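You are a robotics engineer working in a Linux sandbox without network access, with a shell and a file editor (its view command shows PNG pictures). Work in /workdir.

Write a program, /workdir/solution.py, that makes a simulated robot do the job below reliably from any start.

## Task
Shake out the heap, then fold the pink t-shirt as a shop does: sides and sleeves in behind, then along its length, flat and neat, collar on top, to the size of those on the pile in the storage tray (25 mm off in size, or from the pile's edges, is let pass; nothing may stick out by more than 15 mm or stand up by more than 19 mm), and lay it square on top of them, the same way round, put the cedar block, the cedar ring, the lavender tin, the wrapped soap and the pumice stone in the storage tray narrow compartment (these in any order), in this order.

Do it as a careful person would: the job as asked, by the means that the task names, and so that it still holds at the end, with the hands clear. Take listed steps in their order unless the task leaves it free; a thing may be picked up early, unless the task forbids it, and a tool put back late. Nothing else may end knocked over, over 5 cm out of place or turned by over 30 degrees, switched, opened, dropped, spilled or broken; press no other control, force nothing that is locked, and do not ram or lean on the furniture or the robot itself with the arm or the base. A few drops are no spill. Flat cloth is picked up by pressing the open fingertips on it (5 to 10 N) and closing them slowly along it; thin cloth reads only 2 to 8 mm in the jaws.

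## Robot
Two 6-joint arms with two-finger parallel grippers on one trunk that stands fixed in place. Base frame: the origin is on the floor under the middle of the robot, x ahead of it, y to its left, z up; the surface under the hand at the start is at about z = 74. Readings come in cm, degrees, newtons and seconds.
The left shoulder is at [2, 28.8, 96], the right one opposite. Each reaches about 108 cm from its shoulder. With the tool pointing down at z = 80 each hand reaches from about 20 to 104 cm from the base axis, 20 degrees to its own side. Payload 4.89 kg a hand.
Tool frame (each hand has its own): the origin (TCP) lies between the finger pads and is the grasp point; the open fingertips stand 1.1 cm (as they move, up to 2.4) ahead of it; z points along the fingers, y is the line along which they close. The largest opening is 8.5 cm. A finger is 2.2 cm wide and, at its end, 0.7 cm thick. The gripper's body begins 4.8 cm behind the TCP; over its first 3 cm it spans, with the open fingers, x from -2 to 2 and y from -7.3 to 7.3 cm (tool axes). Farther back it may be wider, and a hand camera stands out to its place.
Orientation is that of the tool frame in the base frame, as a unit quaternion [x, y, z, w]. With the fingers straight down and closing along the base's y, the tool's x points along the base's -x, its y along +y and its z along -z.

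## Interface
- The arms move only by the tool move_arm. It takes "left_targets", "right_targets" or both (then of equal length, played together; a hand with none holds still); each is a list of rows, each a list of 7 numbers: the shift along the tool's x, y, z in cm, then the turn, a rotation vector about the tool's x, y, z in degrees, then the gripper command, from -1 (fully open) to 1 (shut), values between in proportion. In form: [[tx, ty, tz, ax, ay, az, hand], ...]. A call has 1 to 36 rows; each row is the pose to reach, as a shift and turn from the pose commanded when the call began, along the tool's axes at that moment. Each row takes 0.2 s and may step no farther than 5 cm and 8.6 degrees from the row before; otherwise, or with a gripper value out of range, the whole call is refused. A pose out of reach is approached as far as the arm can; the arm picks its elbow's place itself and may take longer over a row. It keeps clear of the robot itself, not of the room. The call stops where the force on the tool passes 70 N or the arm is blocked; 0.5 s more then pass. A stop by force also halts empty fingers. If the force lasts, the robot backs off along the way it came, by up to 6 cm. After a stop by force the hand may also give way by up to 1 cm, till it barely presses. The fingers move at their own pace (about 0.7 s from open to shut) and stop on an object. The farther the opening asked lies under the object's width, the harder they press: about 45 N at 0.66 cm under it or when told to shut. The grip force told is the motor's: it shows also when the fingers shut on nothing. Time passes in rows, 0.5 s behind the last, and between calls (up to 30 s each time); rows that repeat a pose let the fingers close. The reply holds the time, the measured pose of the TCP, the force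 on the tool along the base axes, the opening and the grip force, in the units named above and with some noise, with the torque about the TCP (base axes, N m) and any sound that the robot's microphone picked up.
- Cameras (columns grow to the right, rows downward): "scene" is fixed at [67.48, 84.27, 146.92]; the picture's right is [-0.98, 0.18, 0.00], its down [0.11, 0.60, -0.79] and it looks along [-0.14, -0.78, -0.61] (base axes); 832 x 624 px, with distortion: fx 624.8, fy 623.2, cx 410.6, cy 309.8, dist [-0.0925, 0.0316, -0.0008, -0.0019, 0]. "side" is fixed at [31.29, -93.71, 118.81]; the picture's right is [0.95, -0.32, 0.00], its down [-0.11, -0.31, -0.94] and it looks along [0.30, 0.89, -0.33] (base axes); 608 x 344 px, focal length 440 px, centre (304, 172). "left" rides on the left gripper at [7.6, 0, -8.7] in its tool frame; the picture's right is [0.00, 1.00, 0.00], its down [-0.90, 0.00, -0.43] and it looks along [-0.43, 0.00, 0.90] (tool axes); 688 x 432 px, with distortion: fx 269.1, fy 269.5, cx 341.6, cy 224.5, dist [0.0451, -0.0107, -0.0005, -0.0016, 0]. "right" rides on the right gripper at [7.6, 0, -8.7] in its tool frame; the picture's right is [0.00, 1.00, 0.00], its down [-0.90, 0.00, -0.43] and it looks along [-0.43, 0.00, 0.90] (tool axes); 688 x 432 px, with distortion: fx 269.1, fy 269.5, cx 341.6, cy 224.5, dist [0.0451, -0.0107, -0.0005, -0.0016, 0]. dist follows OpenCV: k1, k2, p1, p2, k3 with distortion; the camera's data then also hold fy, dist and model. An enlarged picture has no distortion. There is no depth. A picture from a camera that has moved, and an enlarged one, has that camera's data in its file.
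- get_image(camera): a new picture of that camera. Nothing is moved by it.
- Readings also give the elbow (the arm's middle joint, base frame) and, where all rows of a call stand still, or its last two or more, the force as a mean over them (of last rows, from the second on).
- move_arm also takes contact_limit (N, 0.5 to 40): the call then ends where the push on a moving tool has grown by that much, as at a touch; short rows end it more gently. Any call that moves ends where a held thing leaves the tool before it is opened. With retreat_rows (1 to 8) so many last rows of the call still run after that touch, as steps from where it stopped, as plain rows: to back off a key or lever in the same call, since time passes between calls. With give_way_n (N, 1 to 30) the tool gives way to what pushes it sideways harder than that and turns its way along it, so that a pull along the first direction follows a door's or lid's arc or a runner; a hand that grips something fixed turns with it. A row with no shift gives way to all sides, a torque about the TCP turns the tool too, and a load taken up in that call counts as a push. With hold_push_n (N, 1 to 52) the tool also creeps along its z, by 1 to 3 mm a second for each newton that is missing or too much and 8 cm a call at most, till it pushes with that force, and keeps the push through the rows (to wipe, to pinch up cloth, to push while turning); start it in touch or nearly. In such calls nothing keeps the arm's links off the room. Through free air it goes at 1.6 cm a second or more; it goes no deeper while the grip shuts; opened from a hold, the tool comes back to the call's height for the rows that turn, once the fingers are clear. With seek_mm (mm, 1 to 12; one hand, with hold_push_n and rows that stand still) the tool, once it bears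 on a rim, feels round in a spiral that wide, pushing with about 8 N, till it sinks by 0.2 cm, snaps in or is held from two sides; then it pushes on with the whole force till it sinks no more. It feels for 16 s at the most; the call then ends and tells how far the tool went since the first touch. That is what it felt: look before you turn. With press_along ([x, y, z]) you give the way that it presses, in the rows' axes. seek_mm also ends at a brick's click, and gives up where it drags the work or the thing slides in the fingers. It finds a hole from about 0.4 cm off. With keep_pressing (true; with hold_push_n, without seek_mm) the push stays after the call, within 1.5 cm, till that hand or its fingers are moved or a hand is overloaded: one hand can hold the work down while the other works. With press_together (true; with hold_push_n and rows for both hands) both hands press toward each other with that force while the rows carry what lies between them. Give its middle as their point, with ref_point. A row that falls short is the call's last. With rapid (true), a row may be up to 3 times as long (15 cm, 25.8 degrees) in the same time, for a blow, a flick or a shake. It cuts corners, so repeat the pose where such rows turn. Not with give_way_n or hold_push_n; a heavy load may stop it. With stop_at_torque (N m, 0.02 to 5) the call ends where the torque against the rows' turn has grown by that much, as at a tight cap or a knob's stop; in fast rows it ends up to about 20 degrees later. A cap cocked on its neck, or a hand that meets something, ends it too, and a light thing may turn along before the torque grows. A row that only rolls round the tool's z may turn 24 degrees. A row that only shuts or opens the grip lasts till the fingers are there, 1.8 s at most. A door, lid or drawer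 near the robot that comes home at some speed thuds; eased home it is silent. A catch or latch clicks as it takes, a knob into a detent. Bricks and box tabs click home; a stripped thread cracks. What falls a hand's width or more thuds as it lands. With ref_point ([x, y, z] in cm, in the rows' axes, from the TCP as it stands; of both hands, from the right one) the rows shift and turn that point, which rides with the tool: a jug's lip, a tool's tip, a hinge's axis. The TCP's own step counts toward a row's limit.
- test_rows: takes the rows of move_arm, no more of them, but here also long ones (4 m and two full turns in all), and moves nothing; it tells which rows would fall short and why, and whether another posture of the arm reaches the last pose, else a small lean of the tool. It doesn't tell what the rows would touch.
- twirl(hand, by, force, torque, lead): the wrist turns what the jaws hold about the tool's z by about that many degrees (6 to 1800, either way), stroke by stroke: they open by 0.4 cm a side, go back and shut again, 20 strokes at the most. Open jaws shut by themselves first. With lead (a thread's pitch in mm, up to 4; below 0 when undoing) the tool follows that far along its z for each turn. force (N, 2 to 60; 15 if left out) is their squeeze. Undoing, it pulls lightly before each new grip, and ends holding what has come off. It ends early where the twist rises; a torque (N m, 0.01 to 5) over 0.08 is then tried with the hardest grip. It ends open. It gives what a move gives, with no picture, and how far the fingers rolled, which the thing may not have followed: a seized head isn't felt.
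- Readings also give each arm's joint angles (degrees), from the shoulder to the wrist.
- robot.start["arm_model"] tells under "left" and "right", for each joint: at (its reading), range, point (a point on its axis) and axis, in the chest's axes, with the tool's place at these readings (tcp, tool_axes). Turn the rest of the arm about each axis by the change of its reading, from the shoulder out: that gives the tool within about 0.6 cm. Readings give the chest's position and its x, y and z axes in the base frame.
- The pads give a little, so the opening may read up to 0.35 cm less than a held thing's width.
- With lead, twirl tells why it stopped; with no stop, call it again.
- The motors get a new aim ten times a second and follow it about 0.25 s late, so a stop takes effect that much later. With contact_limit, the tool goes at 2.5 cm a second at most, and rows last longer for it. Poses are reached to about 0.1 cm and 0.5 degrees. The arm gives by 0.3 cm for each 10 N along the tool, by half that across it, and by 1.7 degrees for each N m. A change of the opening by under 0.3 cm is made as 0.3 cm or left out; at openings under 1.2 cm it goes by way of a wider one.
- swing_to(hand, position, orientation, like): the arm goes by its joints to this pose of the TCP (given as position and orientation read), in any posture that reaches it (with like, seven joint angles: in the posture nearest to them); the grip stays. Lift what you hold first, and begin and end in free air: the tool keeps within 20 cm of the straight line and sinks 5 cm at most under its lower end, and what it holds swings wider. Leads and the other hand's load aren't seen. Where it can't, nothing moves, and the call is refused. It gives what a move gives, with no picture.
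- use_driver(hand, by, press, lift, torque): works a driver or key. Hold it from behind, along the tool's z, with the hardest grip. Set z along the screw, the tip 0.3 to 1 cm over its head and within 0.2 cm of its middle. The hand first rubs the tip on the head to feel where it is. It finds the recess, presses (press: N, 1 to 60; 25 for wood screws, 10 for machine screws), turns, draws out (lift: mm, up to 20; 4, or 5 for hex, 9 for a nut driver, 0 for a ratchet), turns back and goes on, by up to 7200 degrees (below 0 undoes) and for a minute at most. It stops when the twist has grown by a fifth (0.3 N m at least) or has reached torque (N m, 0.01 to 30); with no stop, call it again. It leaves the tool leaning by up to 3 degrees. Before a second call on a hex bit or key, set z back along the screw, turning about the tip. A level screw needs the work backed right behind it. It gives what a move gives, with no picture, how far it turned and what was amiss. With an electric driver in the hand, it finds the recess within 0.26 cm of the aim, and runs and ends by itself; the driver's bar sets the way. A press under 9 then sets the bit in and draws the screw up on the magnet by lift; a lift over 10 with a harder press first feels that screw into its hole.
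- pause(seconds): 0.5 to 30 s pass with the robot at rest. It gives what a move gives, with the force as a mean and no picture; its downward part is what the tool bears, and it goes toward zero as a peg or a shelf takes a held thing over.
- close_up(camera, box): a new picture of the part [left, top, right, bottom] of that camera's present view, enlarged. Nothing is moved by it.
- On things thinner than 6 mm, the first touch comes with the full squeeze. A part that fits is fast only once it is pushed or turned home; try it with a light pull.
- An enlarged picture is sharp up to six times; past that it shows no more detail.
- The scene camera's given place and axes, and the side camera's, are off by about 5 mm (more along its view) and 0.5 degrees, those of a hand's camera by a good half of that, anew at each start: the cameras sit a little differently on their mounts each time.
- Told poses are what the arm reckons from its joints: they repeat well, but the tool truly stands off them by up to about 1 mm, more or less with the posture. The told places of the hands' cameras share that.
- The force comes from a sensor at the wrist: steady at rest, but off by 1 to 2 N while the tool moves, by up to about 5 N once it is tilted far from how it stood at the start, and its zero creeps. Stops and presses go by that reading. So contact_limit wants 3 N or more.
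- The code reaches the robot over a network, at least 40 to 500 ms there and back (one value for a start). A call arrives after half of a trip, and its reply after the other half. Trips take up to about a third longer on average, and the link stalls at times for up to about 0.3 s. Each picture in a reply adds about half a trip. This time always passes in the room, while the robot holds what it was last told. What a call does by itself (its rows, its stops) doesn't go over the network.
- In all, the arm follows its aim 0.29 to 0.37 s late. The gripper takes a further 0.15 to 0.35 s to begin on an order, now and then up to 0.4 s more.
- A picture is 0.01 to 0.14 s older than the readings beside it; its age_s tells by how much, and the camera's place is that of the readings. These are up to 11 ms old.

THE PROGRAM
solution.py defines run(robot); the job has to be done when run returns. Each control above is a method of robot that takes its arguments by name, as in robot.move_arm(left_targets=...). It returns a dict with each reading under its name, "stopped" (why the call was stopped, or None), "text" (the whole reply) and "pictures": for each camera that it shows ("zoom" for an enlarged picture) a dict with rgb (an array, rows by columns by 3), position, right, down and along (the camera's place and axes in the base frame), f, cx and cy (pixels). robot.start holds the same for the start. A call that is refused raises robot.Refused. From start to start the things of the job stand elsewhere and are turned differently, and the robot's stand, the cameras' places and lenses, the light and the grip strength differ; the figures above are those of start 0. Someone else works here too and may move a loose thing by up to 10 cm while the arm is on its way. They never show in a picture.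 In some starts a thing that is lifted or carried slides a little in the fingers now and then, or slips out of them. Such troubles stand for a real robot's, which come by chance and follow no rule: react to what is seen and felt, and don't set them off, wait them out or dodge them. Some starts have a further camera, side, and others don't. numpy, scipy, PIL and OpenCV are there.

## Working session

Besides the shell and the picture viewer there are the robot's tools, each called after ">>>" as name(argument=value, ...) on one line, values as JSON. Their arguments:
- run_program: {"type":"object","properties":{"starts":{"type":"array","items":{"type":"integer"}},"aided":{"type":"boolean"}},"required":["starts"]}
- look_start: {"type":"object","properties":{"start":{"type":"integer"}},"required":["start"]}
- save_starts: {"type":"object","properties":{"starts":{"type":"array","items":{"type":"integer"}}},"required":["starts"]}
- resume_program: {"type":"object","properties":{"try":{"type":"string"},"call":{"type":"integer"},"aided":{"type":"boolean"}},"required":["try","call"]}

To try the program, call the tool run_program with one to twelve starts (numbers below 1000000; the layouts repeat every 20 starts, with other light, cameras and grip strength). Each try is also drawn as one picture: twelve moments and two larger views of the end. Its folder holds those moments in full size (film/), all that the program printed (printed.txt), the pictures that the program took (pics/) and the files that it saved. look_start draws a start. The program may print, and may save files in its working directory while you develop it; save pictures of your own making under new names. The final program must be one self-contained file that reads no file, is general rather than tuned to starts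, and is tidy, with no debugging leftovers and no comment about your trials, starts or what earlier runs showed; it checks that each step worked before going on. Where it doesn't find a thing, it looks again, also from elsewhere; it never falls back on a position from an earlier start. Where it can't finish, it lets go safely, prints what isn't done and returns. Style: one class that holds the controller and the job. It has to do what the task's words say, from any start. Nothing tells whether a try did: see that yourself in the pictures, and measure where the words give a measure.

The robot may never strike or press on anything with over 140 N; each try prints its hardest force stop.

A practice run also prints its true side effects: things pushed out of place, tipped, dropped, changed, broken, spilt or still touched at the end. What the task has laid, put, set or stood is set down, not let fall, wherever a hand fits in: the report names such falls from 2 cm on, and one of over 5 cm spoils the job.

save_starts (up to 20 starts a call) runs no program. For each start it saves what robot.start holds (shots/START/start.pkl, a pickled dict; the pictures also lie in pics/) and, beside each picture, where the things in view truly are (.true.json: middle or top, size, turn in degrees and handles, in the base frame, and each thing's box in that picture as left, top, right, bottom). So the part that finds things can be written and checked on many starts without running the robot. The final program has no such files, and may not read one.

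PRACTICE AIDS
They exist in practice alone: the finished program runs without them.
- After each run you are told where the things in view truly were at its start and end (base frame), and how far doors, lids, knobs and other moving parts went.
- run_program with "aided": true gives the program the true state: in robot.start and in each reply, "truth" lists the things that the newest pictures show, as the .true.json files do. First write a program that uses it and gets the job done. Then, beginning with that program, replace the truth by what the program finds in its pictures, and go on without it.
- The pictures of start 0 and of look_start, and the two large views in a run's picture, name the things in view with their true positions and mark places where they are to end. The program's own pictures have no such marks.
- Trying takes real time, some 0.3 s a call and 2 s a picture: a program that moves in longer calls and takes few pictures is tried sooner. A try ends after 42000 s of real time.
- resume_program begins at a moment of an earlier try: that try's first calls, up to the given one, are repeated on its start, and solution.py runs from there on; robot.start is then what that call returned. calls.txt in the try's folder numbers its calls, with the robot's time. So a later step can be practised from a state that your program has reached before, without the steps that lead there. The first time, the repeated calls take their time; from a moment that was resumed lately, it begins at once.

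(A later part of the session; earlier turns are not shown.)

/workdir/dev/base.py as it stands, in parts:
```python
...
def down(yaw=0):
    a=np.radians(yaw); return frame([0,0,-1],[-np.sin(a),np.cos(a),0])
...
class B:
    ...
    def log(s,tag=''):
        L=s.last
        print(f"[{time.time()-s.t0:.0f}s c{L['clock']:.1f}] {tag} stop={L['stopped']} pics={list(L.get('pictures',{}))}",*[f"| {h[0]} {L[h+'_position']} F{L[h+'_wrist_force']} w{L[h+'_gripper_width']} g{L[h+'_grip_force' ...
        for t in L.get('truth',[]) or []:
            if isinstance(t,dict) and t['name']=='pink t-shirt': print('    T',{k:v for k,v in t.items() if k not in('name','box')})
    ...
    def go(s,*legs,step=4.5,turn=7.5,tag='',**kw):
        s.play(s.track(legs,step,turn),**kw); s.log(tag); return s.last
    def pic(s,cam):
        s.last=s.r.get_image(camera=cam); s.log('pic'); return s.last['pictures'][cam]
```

>>> run_program(starts=[0], aided=true)

```text
start 0: the program crashed; ended at 19 s after 5 calls; force stops 0; side effects: pink tee is still touched; picture: runs/002_start0/film.png
truly, at the start (base frame, cm): pink t-shirt middle [47.7, 7.8, 78.4], its own corners (two of the hem, then the upper outer ends) [[38.3, 7.0, 74.3], [48.7, 9.6, 74.2], [39.6, -4.8, 75.2], [40.8, 13.7, 74.1]], the middle of its top edge [58.6, 4.6, 74.4], 12% lying open; cedar block middle [74.1, -26.0, 75.9], turned -86.0 degrees; storage tray narrow compartment top [48.5, -23.5, 74.5], turned -93.0 degrees; cedar ring middle [80.9, -41.0, 75.7], turned -94.0 degrees; lavender tin middle [80.9, -31.0, 76.0], turned -94.0 degrees; wrapped soap middle [74.1, -36.0, 75.9], turned -86.0 degrees; pumice stone middle [74.1, -46.0, 76.2], turned -86.0 degrees; folded pink t-shirt middle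 [47.3, -44.8, 77.4], turned -92.0 degrees; folded pink t-shirt middle [48.2, -44.9, 75.4], turned -94.0 degrees; storage tray middle [47.6, -40.5, 75.5], turned -93.0 degrees; small board middle [77.5, -36.0, 74.4], turned -90.0 degrees; clothes tub middle [58.3, 32.8, 78.5], turned -94.0 degrees; blue scarf middle [66.9, -72.9, 76.7], its own corners [[73.5, -65.9, 74.4], [57.9, -66.7, 74.4], [58.3, -77.6, 74.4], [76.6, -80.4, 74.6]], 28% lying open; shallow tub middle [66.5, -73.1, 76.5], turned -90.0 degrees
truly, at the end (base frame, cm): pink t-shirt middle [54.9, 3.4, 150.8], its own corners (two of the hem, then the upper outer ends) [[49.4, 1.1, 137.9], [54.7, 0.2, 151.1], [54.1, -1.9, 137.9], [55.0, 11.2, 127.9]], the middle of its top edge [57.3, 1.3, 134.7], 8% lying open; cedar block middle [74.1, -26.0, 75.9], turned -86.0 degrees; storage tray narrow compartment top [48.5, -23.5, 74.5], turned -93.0 degrees; cedar ring middle [80.9, -41.0, 75.7], turned -94.0 degrees; lavender tin middle [80.9, -31.0, 76.0], turned -94.0 degrees; wrapped soap middle [74.1, -36.0, 75.9], turned -86.0 degrees; pumice stone middle [74.1, -46.0, 76.2], turned -86.0 degrees
6.6, 72.3, 89.9, -24.4]
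right_elbow: [-3.4, -36.98, 137.21]
left joints allow a turn about the tool's z of: [200.0, -150.0]
right joints allow a turn about the tool's z of: [200.0, -150.0]
chest position: [-0.01, 0.01, 95.98]
chest axes: [[1.0, -0.0001, 0.0001], [0.0001, 1.0, 0.0], [-0.0001, 0.0, 1.0]]
[243s c12.6] grasp stop=None pics=[] | l [47.64, 7.66, 82.96] F[0.0, 0.0, 1.1] w1.0 g38.3 | r [45.03, -44.97, 125.0] F[-0.1, -0.2, 0.5] w8.52 g0.0
    T {'centre': [47.7, 7.8, 77.8], 'corners': [[41.7, -7.1, 74.8], [58.6, 0.6, 75.1], [54.8, 14.8, 78.8], [38.6, 14.9, 79.1]], 'top_z': 86.1, 'own_corners': [[38.3, 7.0, 74.2], [48.7, 9.7, 74.2], [40.1, -5.1, 75.2], [40.7, 13.7, 74.1]], 'lies_open': 0.12, 'neck': [58.8, 4.6, 74.4]}
[326s c15.3] lift stop=None pics=[] | l [47.76, 8.05, 124.98] F[-0.3, -0.5, -2.0] w1.0 g37.8 | r [45.03, -44.97, 125.0] F[-0.2, -0.7, 0.6] w8.52 g0.1
    T {'centre': [46.6, 9.2, 108.5], 'corners': [[42.4, -0.2, 112.1], [56.8, 9.7, 124.3], [46.5, 20.0, 91.5], [33.8, 8.7, 101.7]], 'top_z': 127.5, 'own_corners': [[36.1, 4.9, 103.3], [45.8, 6.9, 107.9], [45.1, 7.4, 92.1], [38.3, 11.7, 88.7]], 'lies_open': 0.09, 'neck': [49.6, 12.2, 89.4]}
[438s c18.9] high stop=None pics=[] | l [50.1, 5.19, 165.06] F[-1.8, -1.4, -2.5] w0.96 g35.3 | r [45.03, -44.97, 125.01] F[-0.6, -0.8, 0.9] w8.52 g0.0
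    T {'centre': [55.0, 3.4, 150.9], 'corners': [[50.5, -6.2, 154.3], [66.1, -3.0, 138.1], [58.9, 11.7, 131.5], [47.0, 7.3, 137.7]], 'top_z': 172.4, 'own_corners': [[49.3, 1.2, 137.9], [54.8, 0.1, 151.1], [54.6, -2.1, 137.9], [55.3, 11.4, 127.9]], 'lies_open': 0.08, 'neck': [57.7, 1.0, 134.7]}
Traceback (most recent call last):
  File "solution.py", line 69, in run
    b.pic('scene'); b.pic('side')
    ~~~~~^^^^^^^^^
  File "solution.py", line 59, in pic
    s.last=s.r.get_image(camera=cam); s.log('pic'); return s.last['pictures'][cam]
                                      ~~~~~^^^^^^^
  File "solution.py", line 27, in log
    print(f"[{time.time()-s.t0:.0f}s c{L['clock']:.1f}] {tag} stop={L['stopped']} pics={list(L.get('pictures',{}))}",*[f"| {h[0]} {L[h+'_position']} F{L[h+'_wrist_force']} w{L[h+'_gripper_width']} g{L[h+'_grip_force']}" for h in('left','right')],flush=True)
                                       ~^^^^^^^^^
KeyError: 'clock'
```

```bash
cd /workdir; ls -R runs/002_start0; cat runs/002_start0/printed.txt | cut -c1-300 | head -50; cat runs/002_start0/calls.txt | cut -c1-200
```

```text
runs/002_start0:
calls.txt
film
film.png
pics
printed.txt
solution.py

runs/002_start0/film:
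00_0s.png
01_0s.png
02_13s.png
03_13s.png
04_13s.png
05_19s.png
06_19s.png
07_19s.png
08_19s.png
09_19s.png
10_19s.png
11_19s.png

runs/002_start0/pics:
000_left.json
000_left.png
000_right.json
000_right.png
000_scene.json
000_scene.png
000_side.json
000_side.png
007_scene.json
007_scene.png
[0s c0.0] start stop=None pics=['scene', 'right', 'left', 'side'] | l [54.5, 13.38, 108.55] F[0.0, 0.0, 0.0] w8.52 g0.1 | r [57.82, -43.97, 102.72] F[0.0, 0.0, 0.0] w8.52 g0.0
    T {'centre': [47.7, 7.8, 78.4], 'corners': [[41.1, -6.7, 74.7], [58.5, 0.6, 75.0], [54.0, 15.3, 80.1], [38.7, 14.8, 74.3]], 'top_z': 88.4, 'own_corners': [[38.3, 7.0, 74.3], [48.7, 9.6, 74.2], [39.6, -4.8, 75.2], [40.8, 13.7, 74.1]], 'lies_open': 0.12, 'neck': [58.6, 4.6, 74.4]}
[3s c2.0] above stop=None pics=[] | l [47.72, 7.83, 100.04] F[-0.1, 0.0, -0.2] w8.52 g0.1 | r [45.03, -44.97, 125.0] F[-0.3, -0.3, 0.2] w8.52 g0.0
    T {'centre': [47.7, 7.8, 78.4], 'corners': [[41.1, -6.7, 74.7], [58.5, 0.6, 75.0], [54.0, 15.3, 80.1], [38.7, 14.8, 74.3]], 'top_z': 88.4, 'own_corners': [[38.3, 7.0, 74.3], [48.7, 9.6, 74.2], [39.6, -4.8, 75.2], [40.8, 13.7, 74.1]], 'lies_open': 0.12, 'neck': [58.6, 4.6, 74.4]}
clock: 2.0
left_position: [47.72, 7.83, 100.04]
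left_orientation: [0.0, 1.0, 0.001, 0.001]
left_wrist_force: [-0.1, 0.0, -0.2]
left_torque: [0.01, 0.0, 0.01]
left_gripper_width: 8.52
left_grip_force: 0.1
left_joint angles: [25.0, 7.6, 0.0, 103.2, 110.9, 90.1, 25.0]
left_elbow: [10.81, 39.01, 138.09]
right_position: [45.03, -44.97, 125.0]
right_orientation: [0.0, 1.0, 0.0, 0.002]
right_wrist_force: [-0.3, -0.3, 0.2]
right_torque: [0.05, -0.01, -0.02]
right_gripper_width: 8.52
right_grip_force: 0.0
right_joint angles: [-24.4, -14.5, 0.0, 86.6, 72.3, 89.9, -24.4]
right_elbow: [-3.4, -36.98, 137.21]
left joints allow a turn about the tool's z of: [200.0, -150.0]
right joints allow a turn about the tool's z of: [200.0, -150.0]
chest position: [-0.01, 0.01, 95.98]
chest axes: [[1.0, -0.0001, 0.0001], [0.0001, 1.0, 0.0], [-0.0001, 0.0, 1.0]]
[243s c12.6] grasp stop=None pics=[] | l [47.64, 7.66, 82.96] F[0.0, 0.0, 1.1] w1.0 g38.3 | r [45.03, -44.97, 125.0] F[-0.1, -0.2, 0.5] w8.52 g0.0
    T {'centre': [47.7, 7.8, 77.8], 'corners': [[41.7, -7.1, 74.8], [58.6, 0.6, 75.1], [54.8, 14.8, 78.8], [38.6, 14.9, 79.1]], 'top_z': 86.1, 'own_corners': [[38.3, 7.0, 74.2], [48.7, 9.7, 74.2], [40.1, -5.1, 75.2], [40.7, 13.7, 74.1]], 'lies_open': 0.12, 'neck': [58.8, 4.6, 74.4]}
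[326s c15.3] lift stop=None pics=[] | l [47.76, 8.05, 124.98] F[-0.3, -0.5, -2.0] w1.0 g37.8 | r [45.03, -44.97, 125.0] F[-0.2, -0.7, 0.6] w8.52 g0.1
    T {'centre': [46.6, 9.2, 108.5], 'corners': [[42.4, -0.2, 112.1], [56.8, 9.7, 124.3], [46.5, 20.0, 91.5], [33.8, 8.7, 101.7]], 'top_z': 127.5, 'own_corners': [[36.1, 4.9, 103.3], [45.8, 6.9, 107.9], [45.1, 7.4, 92.1], [38.3, 11.7, 88.7]], 'lies_open': 0.09, 'neck': [49.6, 12.2, 89.4]}
[438s c18.9] high stop=None pics=[] | l [50.1, 5.19, 165.06] F[-1.8, -1.4, -2.5] w0.96 g35.3 | r [45.03, -44.97, 125.01] F[-0.6, -0.8, 0.9] w8.52 g0.0
    T {'centre': [55.0, 3.4, 150.9], 'corners': [[50.5, -6.2, 154.3], [66.1, -3.0, 138.1], [58.9, 11.7, 131.5], [47.0, 7.3, 137.7]], 'top_z': 172.4, 'own_corners': [[49.3, 1.2, 137.9], [54.8, 0.1, 151.1], [54.6, -2.1, 137.9], [55.3, 11.4, 127.9]], 'lies_open': 0.08, 'neck': [57.7, 1.0, 134.7]}
Traceback (most recent call last):
  File "solution.py", line 69, in run
    b.pic('scene'); b.pic('side')
    ~~~~~^^^^^^^^^
  File "solution.py", line 59, in pic
    s.last=s.r.get_image(camera=cam); s.log('pic'); return s.last['pictures'][cam]
                                      ~~~~~^^^^^^^
  File "solution.py", line 27, in log
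    print(f"[{time.time()-s.t0:.0f}s c{L['clock']:.1f}] {tag} stop={L['stopped']} pics={list(L.get('pictures',{}))}",*[f"| {h[0]} {L[h+'_position']} F{L[h+'_wrist_force']} w{L[h+'_gripper_width']} g{L[h+'_grip_force']}" for h in('left','right')],flush=True)
                                       ~^^^^^^^^^
KeyError: 'clock'
1 2.0 s move_arm
2 12.6 s move_arm
3 15.3 s move_arm
4 18.9 s move_arm
5 19.0 s get_image
```

View /workdir/runs/002_start0/film.png

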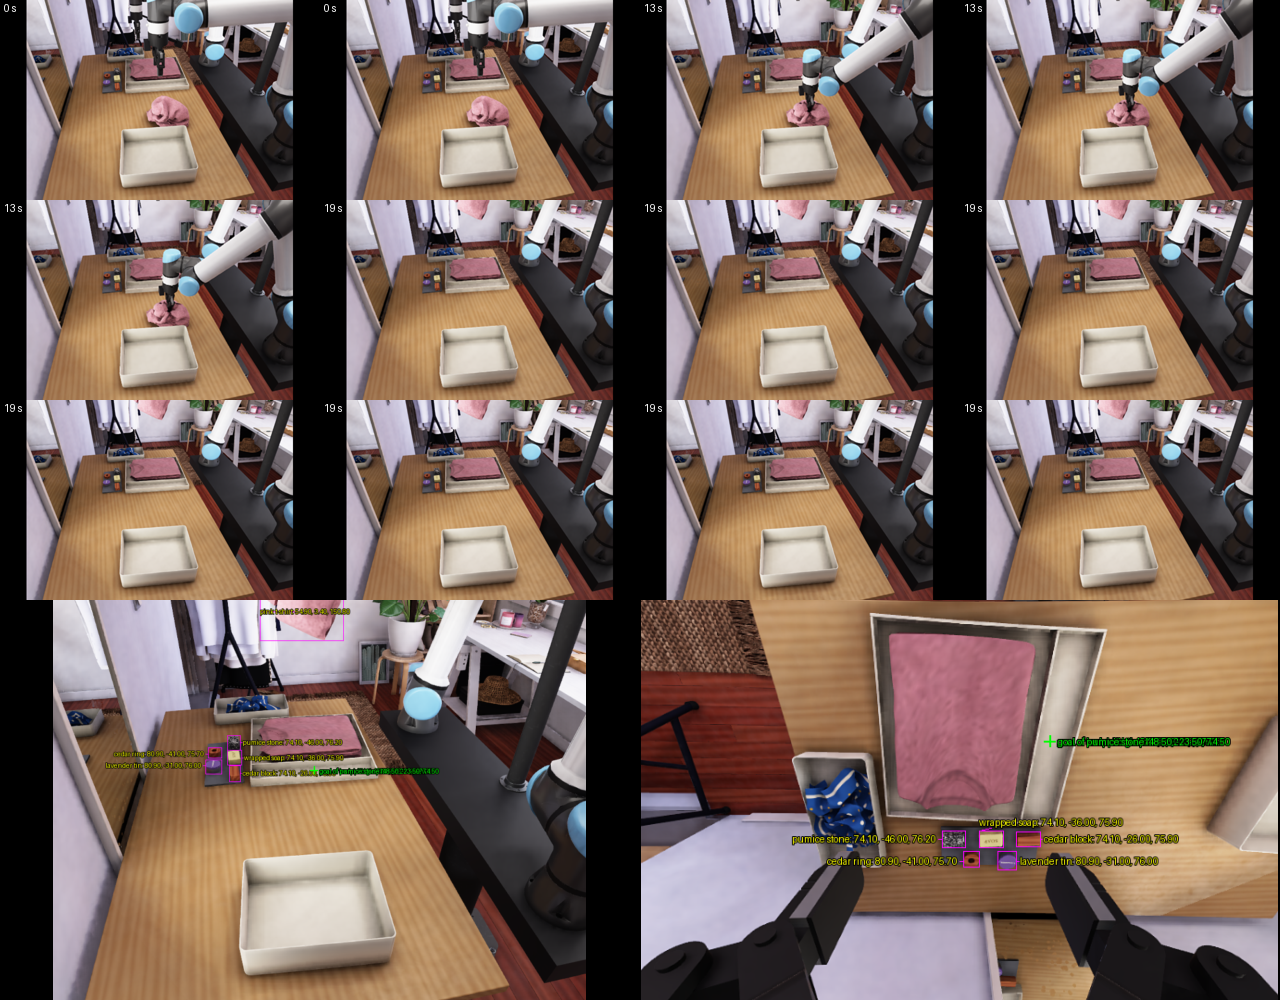

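```bash
cd /workdir; python3 - <<'E'
s=open('dev/base.py').read()
s=s.replace("""s.last=s.r.get_image(camera=cam); s.log('pic'); return s.last['pictures'][cam]""","""return s.r.get_image(camera=cam)['pictures'][cam]
    def zoom(s,cam,box):
        return s.r.close_up(camera=cam,box=list(box))['pictures']['zoom']""")
open('dev/base.py','w').write(s)
E
cat > dev/p2.py <<'E'
def run(robot):
    print('T0',time.time())
    b=B(robot)
    b.go({'left':([58,28,128],down()),'right':([55,-40,125],down())},tag='above')
    b.pic('left'); b.pic('right'); b.pic('scene')
    z=b.zoom('right',[172,0,516,260]); print({k:(v.shape if hasattr(v,'shape') and v.size>5 else v) for k,v in z.items()})
    print('T1',time.time())
E
cat dev/base.py dev/p2.py > solution.py
```

```text
(no output)
```

>>> run_program(starts=[2,3,4,6,7,11,13,14,15,17,18,19])

```text
start 2: the program ran to its end; ended at 3 s after 5 calls; force stops 0; side effects: none; picture: runs/003_start2/film.png
truly, at the start (base frame, cm): pink t-shirt middle [54.3, -1.8, 78.4], its own corners (two of the hem, then the upper outer ends) [[63.7, -1.0, 74.3], [53.3, -3.6, 74.2], [62.4, 10.8, 75.2], [61.2, -7.7, 74.1]], the middle of its top edge [43.4, 1.4, 74.4], 12% lying open; cedar block middle [80.0, -32.5, 75.9], turned -71.0 degrees; storage tray narrow compartment top [52.7, -29.9, 74.5], turned -90.0 degrees; cedar ring middle [90.5, -45.2, 75.7], turned -79.0 degrees; lavender tin middle [87.9, -35.6, 76.0], turned -79.0 degrees; wrapped soap middle [82.6, -42.2, 75.9], turned -71.0 degrees; pumice stone middle [85.2, -51.8, 76.2], turned -71.0 degrees; folded pink t-shirt middle [52.8, -51.2, 77.4], turned -89.0 degrees; storage tray middle [52.9, -46.9, 75.5], turned -90.0 degrees; folded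 pink t-shirt middle [53.6, -50.9, 75.4], turned -90.0 degrees; small board middle [85.9, -41.3, 74.4], turned -75.0 degrees
truly, at the end (base frame, cm): pink t-shirt middle [54.3, -1.8, 78.4], its own corners (two of the hem, then the upper outer ends) [[63.7, -1.0, 74.3], [53.3, -3.6, 74.2], [62.4, 10.8, 75.2], [61.2, -7.7, 74.1]], the middle of its top edge [43.4, 1.4, 74.4], 12% lying open; cedar block middle [80.0, -32.5, 75.9], turned -71.0 degrees; storage tray narrow compartment top [52.7, -29.9, 74.5], turned -90.0 degrees; cedar ring middle [90.5, -45.2, 75.7], turned -79.0 degrees; lavender tin middle [87.9, -35.6, 76.0], turned -79.0 degrees; wrapped soap middle [82.6, -42.2, 75.9], turned -71.0 degrees; pumice stone middle [85.2, -51.8, 76.2], turned -71.0 degrees
T0 1798407868.2982635
[5s c2.4] above stop=None pics=[] | l [57.99, 28.02, 127.96] F[0.1, 0.0, 0.1] w8.51 g0.0 | r [54.97, -39.96, 125.0] F[-0.1, -0.2, 0.0] w8.51 g0.0
{'position': array([ 47.32, -39.92, 133.76]), 'right': array([-8.0e-04,  1.0e+00, -1.7e-03]), 'down': array([0.9022, 0.0015, 0.4313]), 'along': array([ 0.4313, -0.0012, -0.9022]), 'f': 459.1, 'cx': 339.1, 'cy': 372.6, 'age_s': 0.034, 'rgb': (433, 688, 3)}
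T1 1798407881.7573152

start 3: the program ran to its end; ended at 3 s after 5 calls; force stops 0; side effects: none; picture: runs/003_start3/film.png
truly, at the start (base frame, cm): pink t-shirt middle [52.7, 12.7, 78.4], its own corners (two of the hem, then the upper outer ends) [[43.3, 12.0, 74.3], [53.7, 14.6, 74.2], [44.6, 0.2, 75.2], [45.8, 18.7, 74.1]], the middle of its top edge [63.6, 9.6, 74.4], 12% lying open; cedar block middle [79.1, -21.0, 75.9], turned -86.0 degrees; storage tray narrow compartment top [52.1, -18.2, 74.5], turned -88.0 degrees; cedar ring middle [85.9, -36.0, 75.7], turned -94.0 degrees; lavender tin middle [85.9, -26.0, 76.0], turned -94.0 degrees; wrapped soap middle [79.1, -31.0, 75.9], turned -86.0 degrees; pumice stone middle [79.1, -41.0, 76.2], turned -86.0 degrees; folded pink t-shirt middle [52.6, -39.5, 77.4], turned -88.0 degrees; storage tray middle [52.5, -35.2, 75.5], turned -88.0 degrees; folded pink t-shirt middle [53.3, -39.0, 75.4], turned -89.0 degrees; small board middle [82.5, -31.0, 74.4], turned -90.0 degrees; clothes tub middle [60.7, 40.3, 78.5], turned -110.0 degrees
truly, at the end (base frame, cm): pink t-shirt middle [52.7, 12.7, 78.4], its own corners (two of the hem, then the upper outer ends) [[43.3, 12.0, 74.3], [53.7, 14.6, 74.2], [44.6, 0.2, 75.2], [45.8, 18.7, 74.1]], the middle of its top edge [63.6, 9.6, 74.4], 12% lying open; cedar block middle [79.1, -21.0, 75.9], turned -86.0 degrees; storage tray narrow compartment top [52.1, -18.2, 74.5], turned -88.0 degrees; cedar ring middle [85.9, -36.0, 75.7], turned -94.0 degrees; lavender tin middle [85.9, -26.0, 76.0], turned -94.0 degrees; wrapped soap middle [79.1, -31.0, 75.9], turned -86.0 degrees; pumice stone middle [79.1, -41.0, 76.2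], turned -86.0 degrees
T0 1798407868.6508915
[5s c1.9] above stop=None pics=[] | l [57.99, 27.99, 127.97] F[-0.2, 0.0, -1.1] w8.53 g0.1 | r [54.98, -39.99, 124.98] F[-0.4, 0.1, -0.6] w8.53 g0.1
{'position': array([ 47.32, -39.98, 133.73]), 'right': array([ 1.1e-03,  1.0e+00, -7.0e-04]), 'down': array([ 9.023e-01, -7.000e-04,  4.311e-01]), 'along': array([ 0.4311, -0.0011, -0.9023]), 'f': 459.1, 'cx': 339.1, 'cy': 372.6, 'age_s': 0.047, 'rgb': (433, 688, 3)}
T1 1798407882.3501203

start 4: the program ran to its end; ended at 4 s after 5 calls; force stops 0; side effects: none; picture: runs/003_start4/film.png
truly, at the start (base frame, cm): pink t-shirt middle [52.7, 2.8, 78.4], its own corners (two of the hem, then the upper outer ends) [[43.3, 2.0, 74.3], [53.7, 4.6, 74.2], [44.6, -9.8, 75.2], [45.8, 8.7, 74.1]], the middle of its top edge [63.6, -0.4, 74.4], 12% lying open; cedar block middle [79.1, -31.0, 75.9], turned -86.0 degrees; storage tray narrow compartment top [53.5, -28.9, 74.5], turned -90.0 degrees; cedar ring middle [85.9, -46.0, 75.7], turned -94.0 degrees; lavender tin middle [85.9, -36.0, 76.0], turned -94.0 degrees; wrapped soap middle [79.1, -41.0, 75.9], turned -86.0 degrees; pumice stone middle [79.1, -51.0, 76.2], turned -86.0 degrees; folded pink t-shirt middle [53.3, -50.2, 77.4], turned -90.0 degrees; folded pink t-shirt middle [54.1, -50.0, 75.4], turned -91.0 degrees; storage tray middle [53.4, -45.9, 75.5], turned -90.0 degrees; clothes tub middle [77.5, 32.0, 78.5], turned -100.0 degrees; small board middle [82.5, -41.0, 74.4], turned -90.0 degrees; blue scarf middle [71.9, -77.9, 76.7], its own corners [[78.5, -70.9, 74.4], [62.9, -71.7, 74.4], [63.3, -82.6, 74.4], [81.6, -85.4, 74.6]], 28% lying open
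truly, at the end (base frame, cm): pink t-shirt middle [52.7, 2.8, 78.4], its own corners (two of the hem, then the upper outer ends) [[43.3, 2.0, 74.3], [53.7, 4.6, 74.2], [44.6, -9.8, 75.2], [45.8, 8.7, 74.1]], the middle of its top edge [63.6, -0.4, 74.4], 12% lying open; cedar block middle [79.1, -31.0, 75.9], turned -86.0 degrees; storage tray narrow compartment top [53.5, -28.9, 74.5], turned -90.0 degrees; cedar ring middle [85.9, -46.0, 75.7], turned -94.0 degrees; lavender tin middle [85.9, -36.0, 76.0], turned -94.0 degrees; wrapped soap middle [79.1, -41.0, 75.9], turned -86.0 degrees; pumice stone middle [79.1, -51.0, 76.2], turned -86.0 degrees
T0 1798407790.1912544
[5s c2.2] above stop=None pics=[] | l [58.0, 28.03, 128.04] F[0.1, 0.1, -0.1] w8.51 g0.1 | r [54.98, -40.02, 124.97] F[0.0, 0.2, 0.4] w8.51 g0.1
{'position': array([ 47.33, -40.02, 133.75]), 'right': array([0.0023, 1.    , 0.0021]), 'down': array([ 0.9042, -0.003 ,  0.4271]), 'along': array([ 4.271e-01,  9.000e-04, -9.042e-01]), 'f': 459.1, 'cx': 339.1, 'cy': 372.6, 'age_s': 0.05, 'rgb': (433, 688, 3)}
T1 1798407807.1570818

start 6: the program ran to its end; ended at 3 s after 5 calls; force stops 0; side effects: none; picture: runs/003_start6/film.png
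truly, at the start (base frame, cm): pink t-shirt middle [54.3, 8.2, 78.4], its own corners (two of the hem, then the upper outer ends) [[63.7, 9.0, 74.3], [53.3, 6.4, 74.2], [62.4, 20.7, 75.2], [61.2, 2.3, 74.1]], the middle of its top edge [43.4, 11.4, 74.4], 12% lying open; cedar block middle [83.6, -21.8, 75.9], turned -70.0 degrees; storage tray narrow compartment top [56.1, -17.2, 74.5], turned -96.0 degrees; cedar ring middle [94.3, -34.3, 75.7], turned -78.0 degrees; lavender tin middle [91.5, -24.7, 76.0], turned -78.0 degrees; wrapped soap middle [86.4, -31.4, 75.9], turned -70.0 degrees; pumice stone middle [89.1, -41.0, 76.2], turned -70.0 degrees; folded pink t-shirt middle [53.6, -38.4, 77.4], turned -96.0 degrees; folded pink t-shirt middle [54.4, -38.9, 75.4], turned -97.0 degrees; storage tray middle [54.2, -34.1, 75.5], turned -96.0 degrees; small board middle [89.6, -30.4, 74.4], turned -74.0 degrees
truly, at the end (base frame, cm): pink t-shirt middle [54.3, 8.2, 78.4], its own corners (two of the hem, then the upper outer ends) [[63.7, 9.0, 74.3], [53.3, 6.4, 74.2], [62.4, 20.7, 75.2], [61.2, 2.3, 74.1]], the middle of its top edge [43.4, 11.4, 74.4], 12% lying open; cedar block middle [83.6, -21.8, 75.9], turned -70.0 degrees; storage tray narrow compartment top [56.1, -17.2, 74.5], turned -96.0 degrees; cedar ring middle [94.3, -34.3, 75.7], turned -78.0 degrees; lavender tin middle [91.5, -24.7, 76.0], turned -78.0 degrees; wrapped soap middle [86.4, -31.4, 75.9], turned -70.0 degrees; pumice stone middle [89.1, -41.0, 76.2], turned -70.0 degrees
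T0 1798407863.9896464
[3s c1.8] above stop=None pics=[] | l [57.95, 28.02, 128.03] F[0.5, 0.1, -0.2] w8.53 g0.0 | r [54.99, -40.0, 124.99] F[0.3, 0.0, -0.4] w8.53 g0.0
{'position': array([ 47.35, -40.  , 133.74]), 'right': array([ 3.e-04,  1.e+00, -5.e-04]), 'down': array([ 0.9025, -0.    ,  0.4308]), 'along': array([ 4.308e-01, -6.000e-04, -9.025e-01]), 'f': 459.1, 'cx': 339.1, 'cy': 372.6, 'age_s': 0.092, 'rgb': (433, 688, 3)}
T1 1798407875.6576147

start 7: the program ran to its end; ended at 3 s after 5 calls; force stops 0; side effects: none; picture: runs/003_start7/film.png
truly, at the start (base frame, cm): pink t-shirt middle [49.3, -6.8, 78.4], its own corners (two of the hem, then the upper outer ends) [[58.7, -6.0, 74.3], [48.3, -8.6, 74.2], [57.4, 5.7, 75.2], [56.2, -12.7, 74.1]], the middle of its top edge [38.4, -3.6, 74.4], 12% lying open; cedar block middle [78.6, -37.0, 75.9], turned -100.0 degrees; storage tray narrow compartment top [47.8, -33.5, 74.5], turned -92.0 degrees; cedar ring middle [81.7, -53.2, 75.7], turned -108.0 degrees; lavender tin middle [84.1, -43.5, 76.0], turned -108.0 degrees; wrapped soap middle [76.3, -46.7, 75.9], turned -100.0 degrees; pumice stone middle [73.9, -56.5, 76.2], turned -100.0 degrees; folded pink t-shirt middle [47.0, -54.8, 77.4], turned -91.0 degrees; folded pink t-shirt middle [47.9, -54.8, 75.4], turned -93.0 degrees; storage tray middle [47.3, -50.5, 75.5], turned -92.0 degrees; clothes tub middle [59.8, 20.5, 78.5], turned -93.0 degrees; small board middle [79.6, -47.5, 74.4], turned -104.0 degrees; blue scarf middle [66.9, -82.9, 76.7], its own corners [[73.5, -75.9, 74.4], [57.9, -76.7, 74.4], [58.3, -87.6, 74.4], [76.5, -90.4, 74.6]], 28% lying open; shallow tub middle [66.5, -83.1, 76.5], turned -90.0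 degrees
truly, at the end (base frame, cm): pink t-shirt middle [49.3, -6.8, 78.4], its own corners (two of the hem, then the upper outer ends) [[58.7, -6.0, 74.3], [48.3, -8.6, 74.2], [57.4, 5.7, 75.2], [56.2, -12.7, 74.1]], the middle of its top edge [38.4, -3.6, 74.4], 12% lying open; cedar block middle [78.6, -37.0, 75.9], turned -100.0 degrees; storage tray narrow compartment top [47.8, -33.5, 74.5], turned -92.0 degrees; cedar ring middle [81.7, -53.2, 75.7], turned -108.0 degrees; lavender tin middle [84.1, -43.5, 76.0], turned -108.0 degrees; wrapped soap middle [76.3, -46.7, 75.9], turned -100.0 degrees; pumice stone middle [73.9, -56.5, 76.2], turned -100.0 degrees
T0 1798407789.7995656
[6s c2.4] above stop=None pics=[] | l [57.99, 28.03, 127.97] F[0.0, -0.3, -0.4] w8.51 g0.0 | r [55.03, -39.99, 124.98] F[-0.1, 0.0, 0.0] w8.51 g0.0
{'position': array([ 47.4 , -39.94, 133.7 ]), 'right': array([1.1e-03, 1.0e+00, 3.0e-04]), 'down': array([ 0.9017, -0.0011,  0.4323]), 'along': array([ 4.323e-01, -1.000e-04, -9.017e-01]), 'f': 459.1, 'cx': 339.1, 'cy': 372.6, 'age_s': 0.03, 'rgb': (433, 688, 3)}
T1 1798407803.3220787

start 11: the program ran to its end; ended at 3 s after 5 calls; force stops 0; side effects: none; picture: runs/003_start11/film.png
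truly, at the start (base frame, cm): pink t-shirt middle [49.3, 8.2, 78.4], its own corners (two of the hem, then the upper outer ends) [[58.7, 9.0, 74.3], [48.3, 6.4, 74.2], [57.4, 20.7, 75.2], [56.2, 2.3, 74.1]], the middle of its top edge [38.4, 11.4, 74.4], 12% lying open; cedar block middle [74.1, -21.0, 75.9], turned -86.0 degrees; storage tray narrow compartment top [45.9, -18.5, 74.5], turned -90.0 degrees; cedar ring middle [80.9, -36.0, 75.7], turned -94.0 degrees; lavender tin middle [80.9, -26.0, 76.0], turned -94.0 degrees; wrapped soap middle [74.1, -31.0, 75.9], turned -86.0 degrees; pumice stone middle [74.1, -41.0, 76.2], turned -86.0 degrees; small board middle [77.5, -31.0, 74.4], turned -90.0 degrees; folded pink t-shirt middle [46.0, -39.9, 77.4], turned -89.0 degrees; folded pink t-shirt middle [46.7, -39.6, 75.4], turned -90.0 degrees; storage tray middle [46.0, -35.5, 75.5], turned -90.0 degrees; blue scarf middle [66.9, -67.9, 76.7], its own corners [[73.5, -60.9, 74.4], [57.9, -61.7, 74.4], [58.3, -72.6, 74.4], [76.5, -75.4, 74.6]], 28% lying open; shallow tub middle [66.5, -68.1, 76.5], turned -90.0 degrees
truly, at the end (base frame, cm): pink t-shirt middle [49.3, 8.2, 78.4], its own corners (two of the hem, then the upper outer ends) [[58.7, 9.0, 74.3], [48.3, 6.4, 74.2], [57.4, 20.7, 75.2], [56.2, 2.3, 74.1]], the middle of its top edge [38.4, 11.4, 74.4], 12% lying open; cedar block middle [74.1, -21.0, 75.9], turned -86.0 degrees; storage tray narrow compartment top [45.9, -18.5, 74.5], turned -90.0 degrees; cedar ring middle [80.9, -36.0, 75.7], turned -94.0 degrees; lavender tin middle [80.9, -26.0, 76.0], turned -94.0 degrees; wrapped soap middle [74.1, -31.0, 75.9], turned -86.0 degrees; pumice stone middle [74.1, -41.0, 76.2], turned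 -86.0 degrees
T0 1798407784.430458
[5s c2.0] above stop=None pics=[] | l [58.0, 28.03, 128.0] F[-0.5, -0.2, -0.5] w8.53 g0.1 | r [55.0, -39.95, 125.05] F[0.3, 0.2, -0.7] w8.53 g0.0
{'position': array([ 47.39, -39.97, 133.78]), 'right': array([ 0.002 ,  1.    , -0.0013]), 'down': array([ 0.9028, -0.0013,  0.43  ]), 'along': array([ 0.43  , -0.0021, -0.9028]), 'f': 459.1, 'cx': 339.1, 'cy': 372.6, 'age_s': 0.056, 'rgb': (433, 688, 3)}
T1 1798407799.4332693

start 13: the program ran to its end; ended at 3 s after 5 calls; force stops 0; side effects: none; picture: runs/003_start13/film.png
truly, at the start (base frame, cm): pink t-shirt middle [47.7, 2.8, 78.4], its own corners (two of the hem, then the upper outer ends) [[38.3, 2.0, 74.3], [48.7, 4.6, 74.2], [39.6, -9.8, 75.2], [40.8, 8.7, 74.1]], the middle of its top edge [58.6, -0.4, 74.4], 12% lying open; cedar block middle [74.1, -31.0, 75.9], turned -86.0 degrees; storage tray narrow compartment top [46.1, -27.6, 74.5], turned -86.0 degrees; cedar ring middle [80.9, -46.0, 75.7], turned -94.0 degrees; lavender tin middle [80.9, -36.0, 76.0], turned -94.0 degrees; wrapped soap middle [74.1, -41.0, 75.9], turned -86.0 degrees; pumice stone middle [74.1, -51.0, 76.2], turned -86.0 degrees; folded pink t-shirt middle [47.4, -48.9, 77.4], turned -86.0 degrees; folded pink t-shirt middle [48.0, -48.2, 75.4], turned -87.0 degrees; storage tray middle [47.2, -44.6, 75.5], turned -86.0 degrees; clothes tub middle [72.6, 33.1, 78.5], turned -82.0 degrees
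truly, at the end (base frame, cm): pink t-shirt middle [47.7, 2.8, 78.4], its own corners (two of the hem, then the upper outer ends) [[38.3, 2.0, 74.3], [48.7, 4.6, 74.2], [39.6, -9.8, 75.2], [40.8, 8.7, 74.1]], the middle of its top edge [58.6, -0.4, 74.4], 12% lying open; cedar block middle [74.1, -31.0, 75.9], turned -86.0 degrees; storage tray narrow compartment top [46.1, -27.6, 74.5], turned -86.0 degrees; cedar ring middle [80.9, -46.0, 75.7], turned -94.0 degrees; lavender tin middle [80.9, -36.0, 76.0], turned -94.0 degrees; wrapped soap middle [74.1, -41.0, 75.9], turned -86.0 degrees; pumice stone middle [74.1, -51.0, 76.2], turned -86.0 degrees
T0 1798407788.8331213
[6s c2.3] above stop=None pics=[] | l [57.92, 28.03, 128.0] F[0.0, 0.0, 0.0] w8.53 g0.1 | r [54.96, -40.02, 124.96] F[0.0, -0.4, -1.1] w8.53 g0.0
{'position': array([ 47.29, -40.06, 133.69]), 'right': array([-6.e-04,  1.e+00,  1.e-04]), 'down': array([9.024e-01, 5.000e-04, 4.309e-01]), 'along': array([ 4.309e-01,  3.000e-04, -9.024e-01]), 'f': 459.1, 'cx': 339.1, 'cy': 372.6, 'age_s': 0.042, 'rgb': (433, 688, 3)}
T1 1798407802.2816818

start 14: the program ran to its end; ended at 3 s after 5 calls; force stops 0; side effects: none; picture: runs/003_start14/film.png
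truly, at the start (base frame, cm): pink t-shirt middle [49.3, 13.2, 78.4], its own corners (two of the hem, then the upper outer ends) [[58.7, 14.0, 74.3], [48.3, 11.4, 74.2], [57.4, 25.8, 75.2], [56.2, 7.3, 74.1]], the middle of its top edge [38.4, 16.4, 74.4], 12% lying open; cedar block middle [85.7, -18.3, 75.9], turned -112.0 degrees; storage tray narrow compartment top [47.6, -13.8, 74.5], turned -91.0 degrees; cedar ring middle [85.1, -34.8, 75.7], turned -120.0 degrees; lavender tin middle [89.6, -25.8, 76.0], turned -120.0 degrees; wrapped soap middle [81.3, -27.3, 75.9], turned -112.0 degrees; pumice stone middle [76.8, -36.2, 76.2], turned -112.0 degrees; folded pink t-shirt middle [47.0, -35.1, 77.4], turned -91.0 degrees; folded pink t-shirt middle [47.8, -35.0, 75.4], turned -92.0 degrees; storage tray middle [47.2, -30.8, 75.5], turned -91.0 degrees; small board middle [84.3, -28.8, 74.4], turned -116.0 degrees; blue scarf middle [66.9, -62.9, 76.7], its own corners [[73.5, -55.9, 74.4], [57.9, -56.7, 74.4], [58.3, -67.6, 74.4], [76.6, -70.4, 74.6]], 28% lying open; clothes tub middle [62.9, 46.1, 78.5], turned -61.0 degrees; shallow tub middle [66.5, -63.1, 76.5], turned -90.0 degrees
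truly, at the end (base frame, cm): pink t-shirt middle [49.3, 13.2, 78.4], its own corners (two of the hem, then the upper outer ends) [[58.7, 14.0, 74.3], [48.3, 11.4, 74.2], [57.4, 25.8, 75.2], [56.2, 7.3, 74.1]], the middle of its top edge [38.4, 16.4, 74.4], 12% lying open; cedar block middle [85.7, -18.3, 75.9], turned -112.0 degrees; storage tray narrow compartment top [47.6, -13.8, 74.5], turned -91.0 degrees; cedar ring middle [85.1, -34.8, 75.7], turned -120.0 degrees; lavender tin middle [89.6, -25.8, 76.0], turned -120.0 degrees; wrapped soap middle [81.3, -27.3, 75.9], turned -112.0 degrees; pumice stone middle [76.8, -36.2, 76.2], turned -112.0 degrees
T0 1798407790.0862072
[5s c2.2] above stop=None pics=[] | l [57.98, 27.95, 127.99] F[0.2, 0.1, 0.3] w8.53 g0.1 | r [54.98, -39.97, 124.99] F[0.2, 0.3, -0.2] w8.53 g0.1
{'position': array([ 47.28, -39.94, 133.76]), 'right': array([-2.3e-03,  1.0e+00,  3.0e-04]), 'down': array([0.9031, 0.002 , 0.4295]), 'along': array([ 0.4295,  0.0013, -0.9031]), 'f': 459.1, 'cx': 339.1, 'cy': 372.6, 'age_s': 0.139, 'rgb': (433, 688, 3)}
T1 1798407803.8937576

start 15: the program ran to its end; ended at 3 s after 5 calls; force stops 0; side effects: none; picture: runs/003_start15/film.png
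truly, at the start (base frame, cm): pink t-shirt middle [52.7, 17.7, 78.4], its own corners (two of the hem, then the upper outer ends) [[43.3, 17.0, 74.3], [53.7, 19.6, 74.2], [44.6, 5.2, 75.2], [45.8, 23.7, 74.1]], the middle of its top edge [63.6, 14.6, 74.4], 12% lying open; cedar block middle [80.4, -14.7, 75.9], turned -58.0 degrees; storage tray narrow compartment top [51.0, -13.8, 74.5], turned -88.0 degrees; cedar ring middle [93.4, -24.7, 75.7], turned -66.0 degrees; lavender tin middle [88.7, -15.9, 76.0], turned -66.0 degrees; wrapped soap middle [85.1, -23.5, 75.9], turned -58.0 degrees; pumice stone middle [89.8, -32.4, 76.2], turned -58.0 degrees; folded pink t-shirt middle [51.5, -35.2, 77.4], turned -88.0 degrees; folded pink t-shirt middle [52.2, -34.7, 75.4], turned -89.0 degrees; storage tray middle [51.5, -30.8, 75.5], turned -88.0 degrees; clothes tub middle [62.3, 46.2, 78.5], turned -89.0 degrees; blue scarf middle [71.9, -62.9, 76.7], its own corners [[78.5, -55.9, 74.4], [62.9, -56.7, 74.4], [63.3, -67.6, 74.4], [81.5, -70.4, 74.6]], 28% lying open; shallow tub middle [71.5, -63.1, 76.5], turned -90.0 degrees
truly, at the end (base frame, cm): pink t-shirt middle [52.7, 17.7, 78.4], its own corners (two of the hem, then the upper outer ends) [[43.3, 17.0, 74.3], [53.7, 19.6, 74.2], [44.6, 5.2, 75.2], [45.8, 23.7, 74.1]], the middle of its top edge [63.6, 14.6, 74.4], 12% lying open; cedar block middle [80.4, -14.7, 75.9], turned -58.0 degrees; storage tray narrow compartment top [51.0, -13.8, 74.5], turned -88.0 degrees; cedar ring middle [93.4, -24.7, 75.7], turned -66.0 degrees; lavender tin middle [88.7, -15.9, 76.0], turned -66.0 degrees; wrapped soap middle [85.1, -23.5, 75.9], turned -58.0 degrees; pumice stone middle [89.8, -32.4, 76.2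], turned -58.0 degrees
T0 1798407789.1807566
[5s c1.9] above stop=None pics=[] | l [58.04, 28.01, 128.02] F[-0.2, 0.0, -0.8] w8.53 g0.1 | r [54.97, -39.94, 124.98] F[0.1, 0.4, -0.8] w8.53 g0.1
{'position': array([ 47.37, -39.89, 133.7 ]), 'right': array([-0.0012,  1.    , -0.0013]), 'down': array([0.902 , 0.0017, 0.4317]), 'along': array([ 4.317e-01, -6.000e-04, -9.020e-01]), 'f': 459.1, 'cx': 339.1, 'cy': 372.6, 'age_s': 0.093, 'rgb': (433, 688, 3)}
T1 1798407803.8242161

start 17: the program ran to its end; ended at 3 s after 5 calls; force stops 0; side effects: none; picture: runs/003_start17/film.png
truly, at the start (base frame, cm): pink t-shirt middle [47.7, 7.7, 78.4], its own corners (two of the hem, then the upper outer ends) [[38.3, 7.0, 74.3], [48.7, 9.6, 74.2], [39.6, -4.8, 75.2], [40.8, 13.7, 74.1]], the middle of its top edge [58.6, 4.6, 74.4], 12% lying open; cedar block middle [82.8, -29.7, 75.9], turned -113.0 degrees; storage tray narrow compartment top [46.3, -23.8, 74.5], turned -88.0 degrees; cedar ring middle [82.1, -46.2, 75.7], turned -121.0 degrees; lavender tin middle [86.6, -37.3, 76.0], turned -121.0 degrees; wrapped soap middle [78.3, -38.7, 75.9], turned -113.0 degrees; pumice stone middle [73.7, -47.6, 76.2], turned -113.0 degrees; folded pink t-shirt middle [46.9, -45.1, 77.4], turned -87.0 degrees; folded pink t-shirt middle [47.6, -44.6, 75.4], turned -89.0 degrees; storage tray middle [46.9, -40.8, 75.5], turned -88.0 degrees; blue scarf middle [66.9, -72.9, 76.7], its own corners [[73.5, -65.9, 74.4], [57.9, -66.7, 74.4], [58.3, -77.6, 74.4], [76.5, -80.4, 74.6]], 28% lying open; clothes tub middle [67.8, 36.0, 78.5], turned -115.0 degrees; small board middle [81.3, -40.2, 74.4], turned -117.0 degrees; shallow tub middle [66.5,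 -73.1, 76.5], turned -90.0 degrees
truly, at the end (base frame, cm): pink t-shirt middle [47.7, 7.7, 78.4], its own corners (two of the hem, then the upper outer ends) [[38.3, 7.0, 74.3], [48.7, 9.6, 74.2], [39.6, -4.8, 75.2], [40.8, 13.7, 74.1]], the middle of its top edge [58.6, 4.6, 74.4], 12% lying open; cedar block middle [82.8, -29.7, 75.9], turned -113.0 degrees; storage tray narrow compartment top [46.3, -23.8, 74.5], turned -88.0 degrees; cedar ring middle [82.1, -46.2, 75.7], turned -121.0 degrees; lavender tin middle [86.6, -37.3, 76.0], turned -121.0 degrees; wrapped soap middle [78.3, -38.7, 75.9], turned -113.0 degrees; pumice stone middle [73.7, -47.6, 76.2], turned -113.0 degrees
T0 1798407869.527327
[5s c2.2] above stop=None pics=[] | l [57.96, 27.98, 127.99] F[-0.1, 0.2, -0.4] w8.51 g0.0 | r [54.96, -39.98, 124.99] F[-0.1, 0.0, -0.5] w8.51 g0.1
{'position': array([ 47.28, -40.  , 133.75]), 'right': array([1.3e-03, 1.0e+00, 6.0e-04]), 'down': array([ 0.9027, -0.0014,  0.4303]), 'along': array([ 0.4303, -0.    , -0.9027]), 'f': 459.1, 'cx': 339.1, 'cy': 372.6, 'age_s': 0.034, 'rgb': (433, 688, 3)}
T1 1798407883.2944906

start 18: the program ran to its end; ended at 2 s after 5 calls; force stops 0; side effects: none; picture: runs/003_start18/film.png
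truly, at the start (base frame, cm): pink t-shirt middle [54.3, 8.2, 78.4], its own corners (two of the hem, then the upper outer ends) [[63.7, 9.0, 74.3], [53.3, 6.4, 74.2], [62.4, 20.8, 75.2], [61.2, 2.3, 74.1]], the middle of its top edge [43.4, 11.4, 74.4], 12% lying open; cedar block middle [89.6, -21.7, 75.9], turned -107.0 degrees; storage tray narrow compartment top [51.3, -15.4, 74.5], turned -87.0 degrees; cedar ring middle [90.6, -38.2, 75.7], turned -115.0 degrees; lavender tin middle [94.2, -28.8, 76.0], turned -115.0 degrees; wrapped soap middle [86.0, -31.1, 75.9], turned -107.0 degrees; pumice stone middle [82.5, -40.4, 76.2], turned -107.0 degrees; folded pink t-shirt middle [52.2, -36.7, 77.4], turned -87.0 degrees; folded pink t-shirt middle [52.9, -36.2, 75.4], turned -88.0 degrees; storage tray middle [52.1, -32.4, 75.5], turned -87.0 degrees; clothes tub middle [70.3, 40.0, 78.5], turned -101.0 degrees
truly, at the end (base frame, cm): pink t-shirt middle [54.3, 8.2, 78.4], its own corners (two of the hem, then the upper outer ends) [[63.7, 9.0, 74.3], [53.3, 6.4, 74.2], [62.4, 20.8, 75.2], [61.2, 2.3, 74.1]], the middle of its top edge [43.4, 11.4, 74.4], 12% lying open; cedar block middle [89.6, -21.7, 75.9], turned -107.0 degrees; storage tray narrow compartment top [51.3, -15.4, 74.5], turned -87.0 degrees; cedar ring middle [90.6, -38.2, 75.7], turned -115.0 degrees; lavender tin middle [94.2, -28.8, 76.0], turned -115.0 degrees; wrapped soap middle [86.0, -31.1, 75.9], turned -107.0 degrees; pumice stone middle [82.5, -40.4, 76.2], turned -107.0 degrees
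T0 1798407869.8966887
[5s c1.8] above stop=None pics=[] | l [57.99, 28.0, 128.03] F[0.5, -0.4, -0.6] w8.51 g0.0 | r [54.98, -40.0, 125.02] F[-0.1, 0.7, -0.4] w8.51 g0.0
{'position': array([ 47.39, -39.99, 133.76]), 'right': array([-7.e-04,  1.e+00,  7.e-04]), 'down': array([9.025e-01, 3.000e-04, 4.307e-01]), 'along': array([ 0.4307,  0.001 , -0.9025]), 'f': 459.1, 'cx': 339.1, 'cy': 372.6, 'age_s': 0.039, 'rgb': (433, 688, 3)}
T1 1798407883.136725

start 19: the program ran to its end; ended at 4 s after 5 calls; force stops 0; side effects: none; picture: runs/003_start19/film.png
truly, at the start (base frame, cm): pink t-shirt middle [49.3, -6.8, 78.4], its own corners (two of the hem, then the upper outer ends) [[58.7, -6.0, 74.3], [48.3, -8.6, 74.2], [57.4, 5.8, 75.2], [56.2, -12.7, 74.1]], the middle of its top edge [38.4, -3.6, 74.4], 12% lying open; cedar block middle [74.1, -36.0, 75.9], turned -86.0 degrees; storage tray narrow compartment top [46.3, -30.5, 74.5], turned -89.0 degrees; cedar ring middle [80.9, -51.0, 75.7], turned -94.0 degrees; lavender tin middle [80.9, -41.0, 76.0], turned -94.0 degrees; wrapped soap middle [74.1, -46.0, 75.9], turned -86.0 degrees; pumice stone middle [74.1, -56.0, 76.2], turned -86.0 degrees; folded pink t-shirt middle [46.7, -51.8, 77.4], turned -88.0 degrees; storage tray middle [46.7, -47.5, 75.5], turned -89.0 degrees; folded pink t-shirt middle [47.4, -51.4, 75.4], turned -89.0 degrees; clothes tub middle [61.8, 23.3, 78.5], turned -100.0 degrees; small board middle [77.5, -46.0, 74.4], turned -90.0 degrees
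truly, at the end (base frame, cm): pink t-shirt middle [49.3, -6.8, 78.4], its own corners (two of the hem, then the upper outer ends) [[58.7, -6.0, 74.3], [48.3, -8.6, 74.2], [57.4, 5.8, 75.2], [56.2, -12.7, 74.1]], the middle of its top edge [38.4, -3.6, 74.4], 12% lying open; cedar block middle [74.1, -36.0, 75.9], turned -86.0 degrees; storage tray narrow compartment top [46.3, -30.5, 74.5], turned -89.0 degrees; cedar ring middle [80.9, -51.0, 75.7], turned -94.0 degrees; lavender tin middle [80.9, -41.0, 76.0], turned -94.0 degrees; wrapped soap middle [74.1, -46.0, 75.9], turned -86.0 degrees; pumice stone middle [74.1, -56.0, 76.2], turned -86.0 degrees
T0 1798407859.8932557
[4s c2.4] above stop=None pics=[] | l [57.96, 28.0, 128.04] F[-0.4, 0.2, -0.6] w8.51 g0.0 | r [55.03, -40.01, 124.95] F[0.4, 0.0, -0.7] w8.51 g0.0
{'position': array([ 47.39, -39.97, 133.74]), 'right': array([9.0e-04, 1.0e+00, 1.8e-03]), 'down': array([ 0.9027, -0.0016,  0.4302]), 'along': array([ 0.4302,  0.0013, -0.9027]), 'f': 459.1, 'cx': 339.1, 'cy': 372.6, 'age_s': 0.037, 'rgb': (433, 688, 3)}
T1 1798407871.4856038
```

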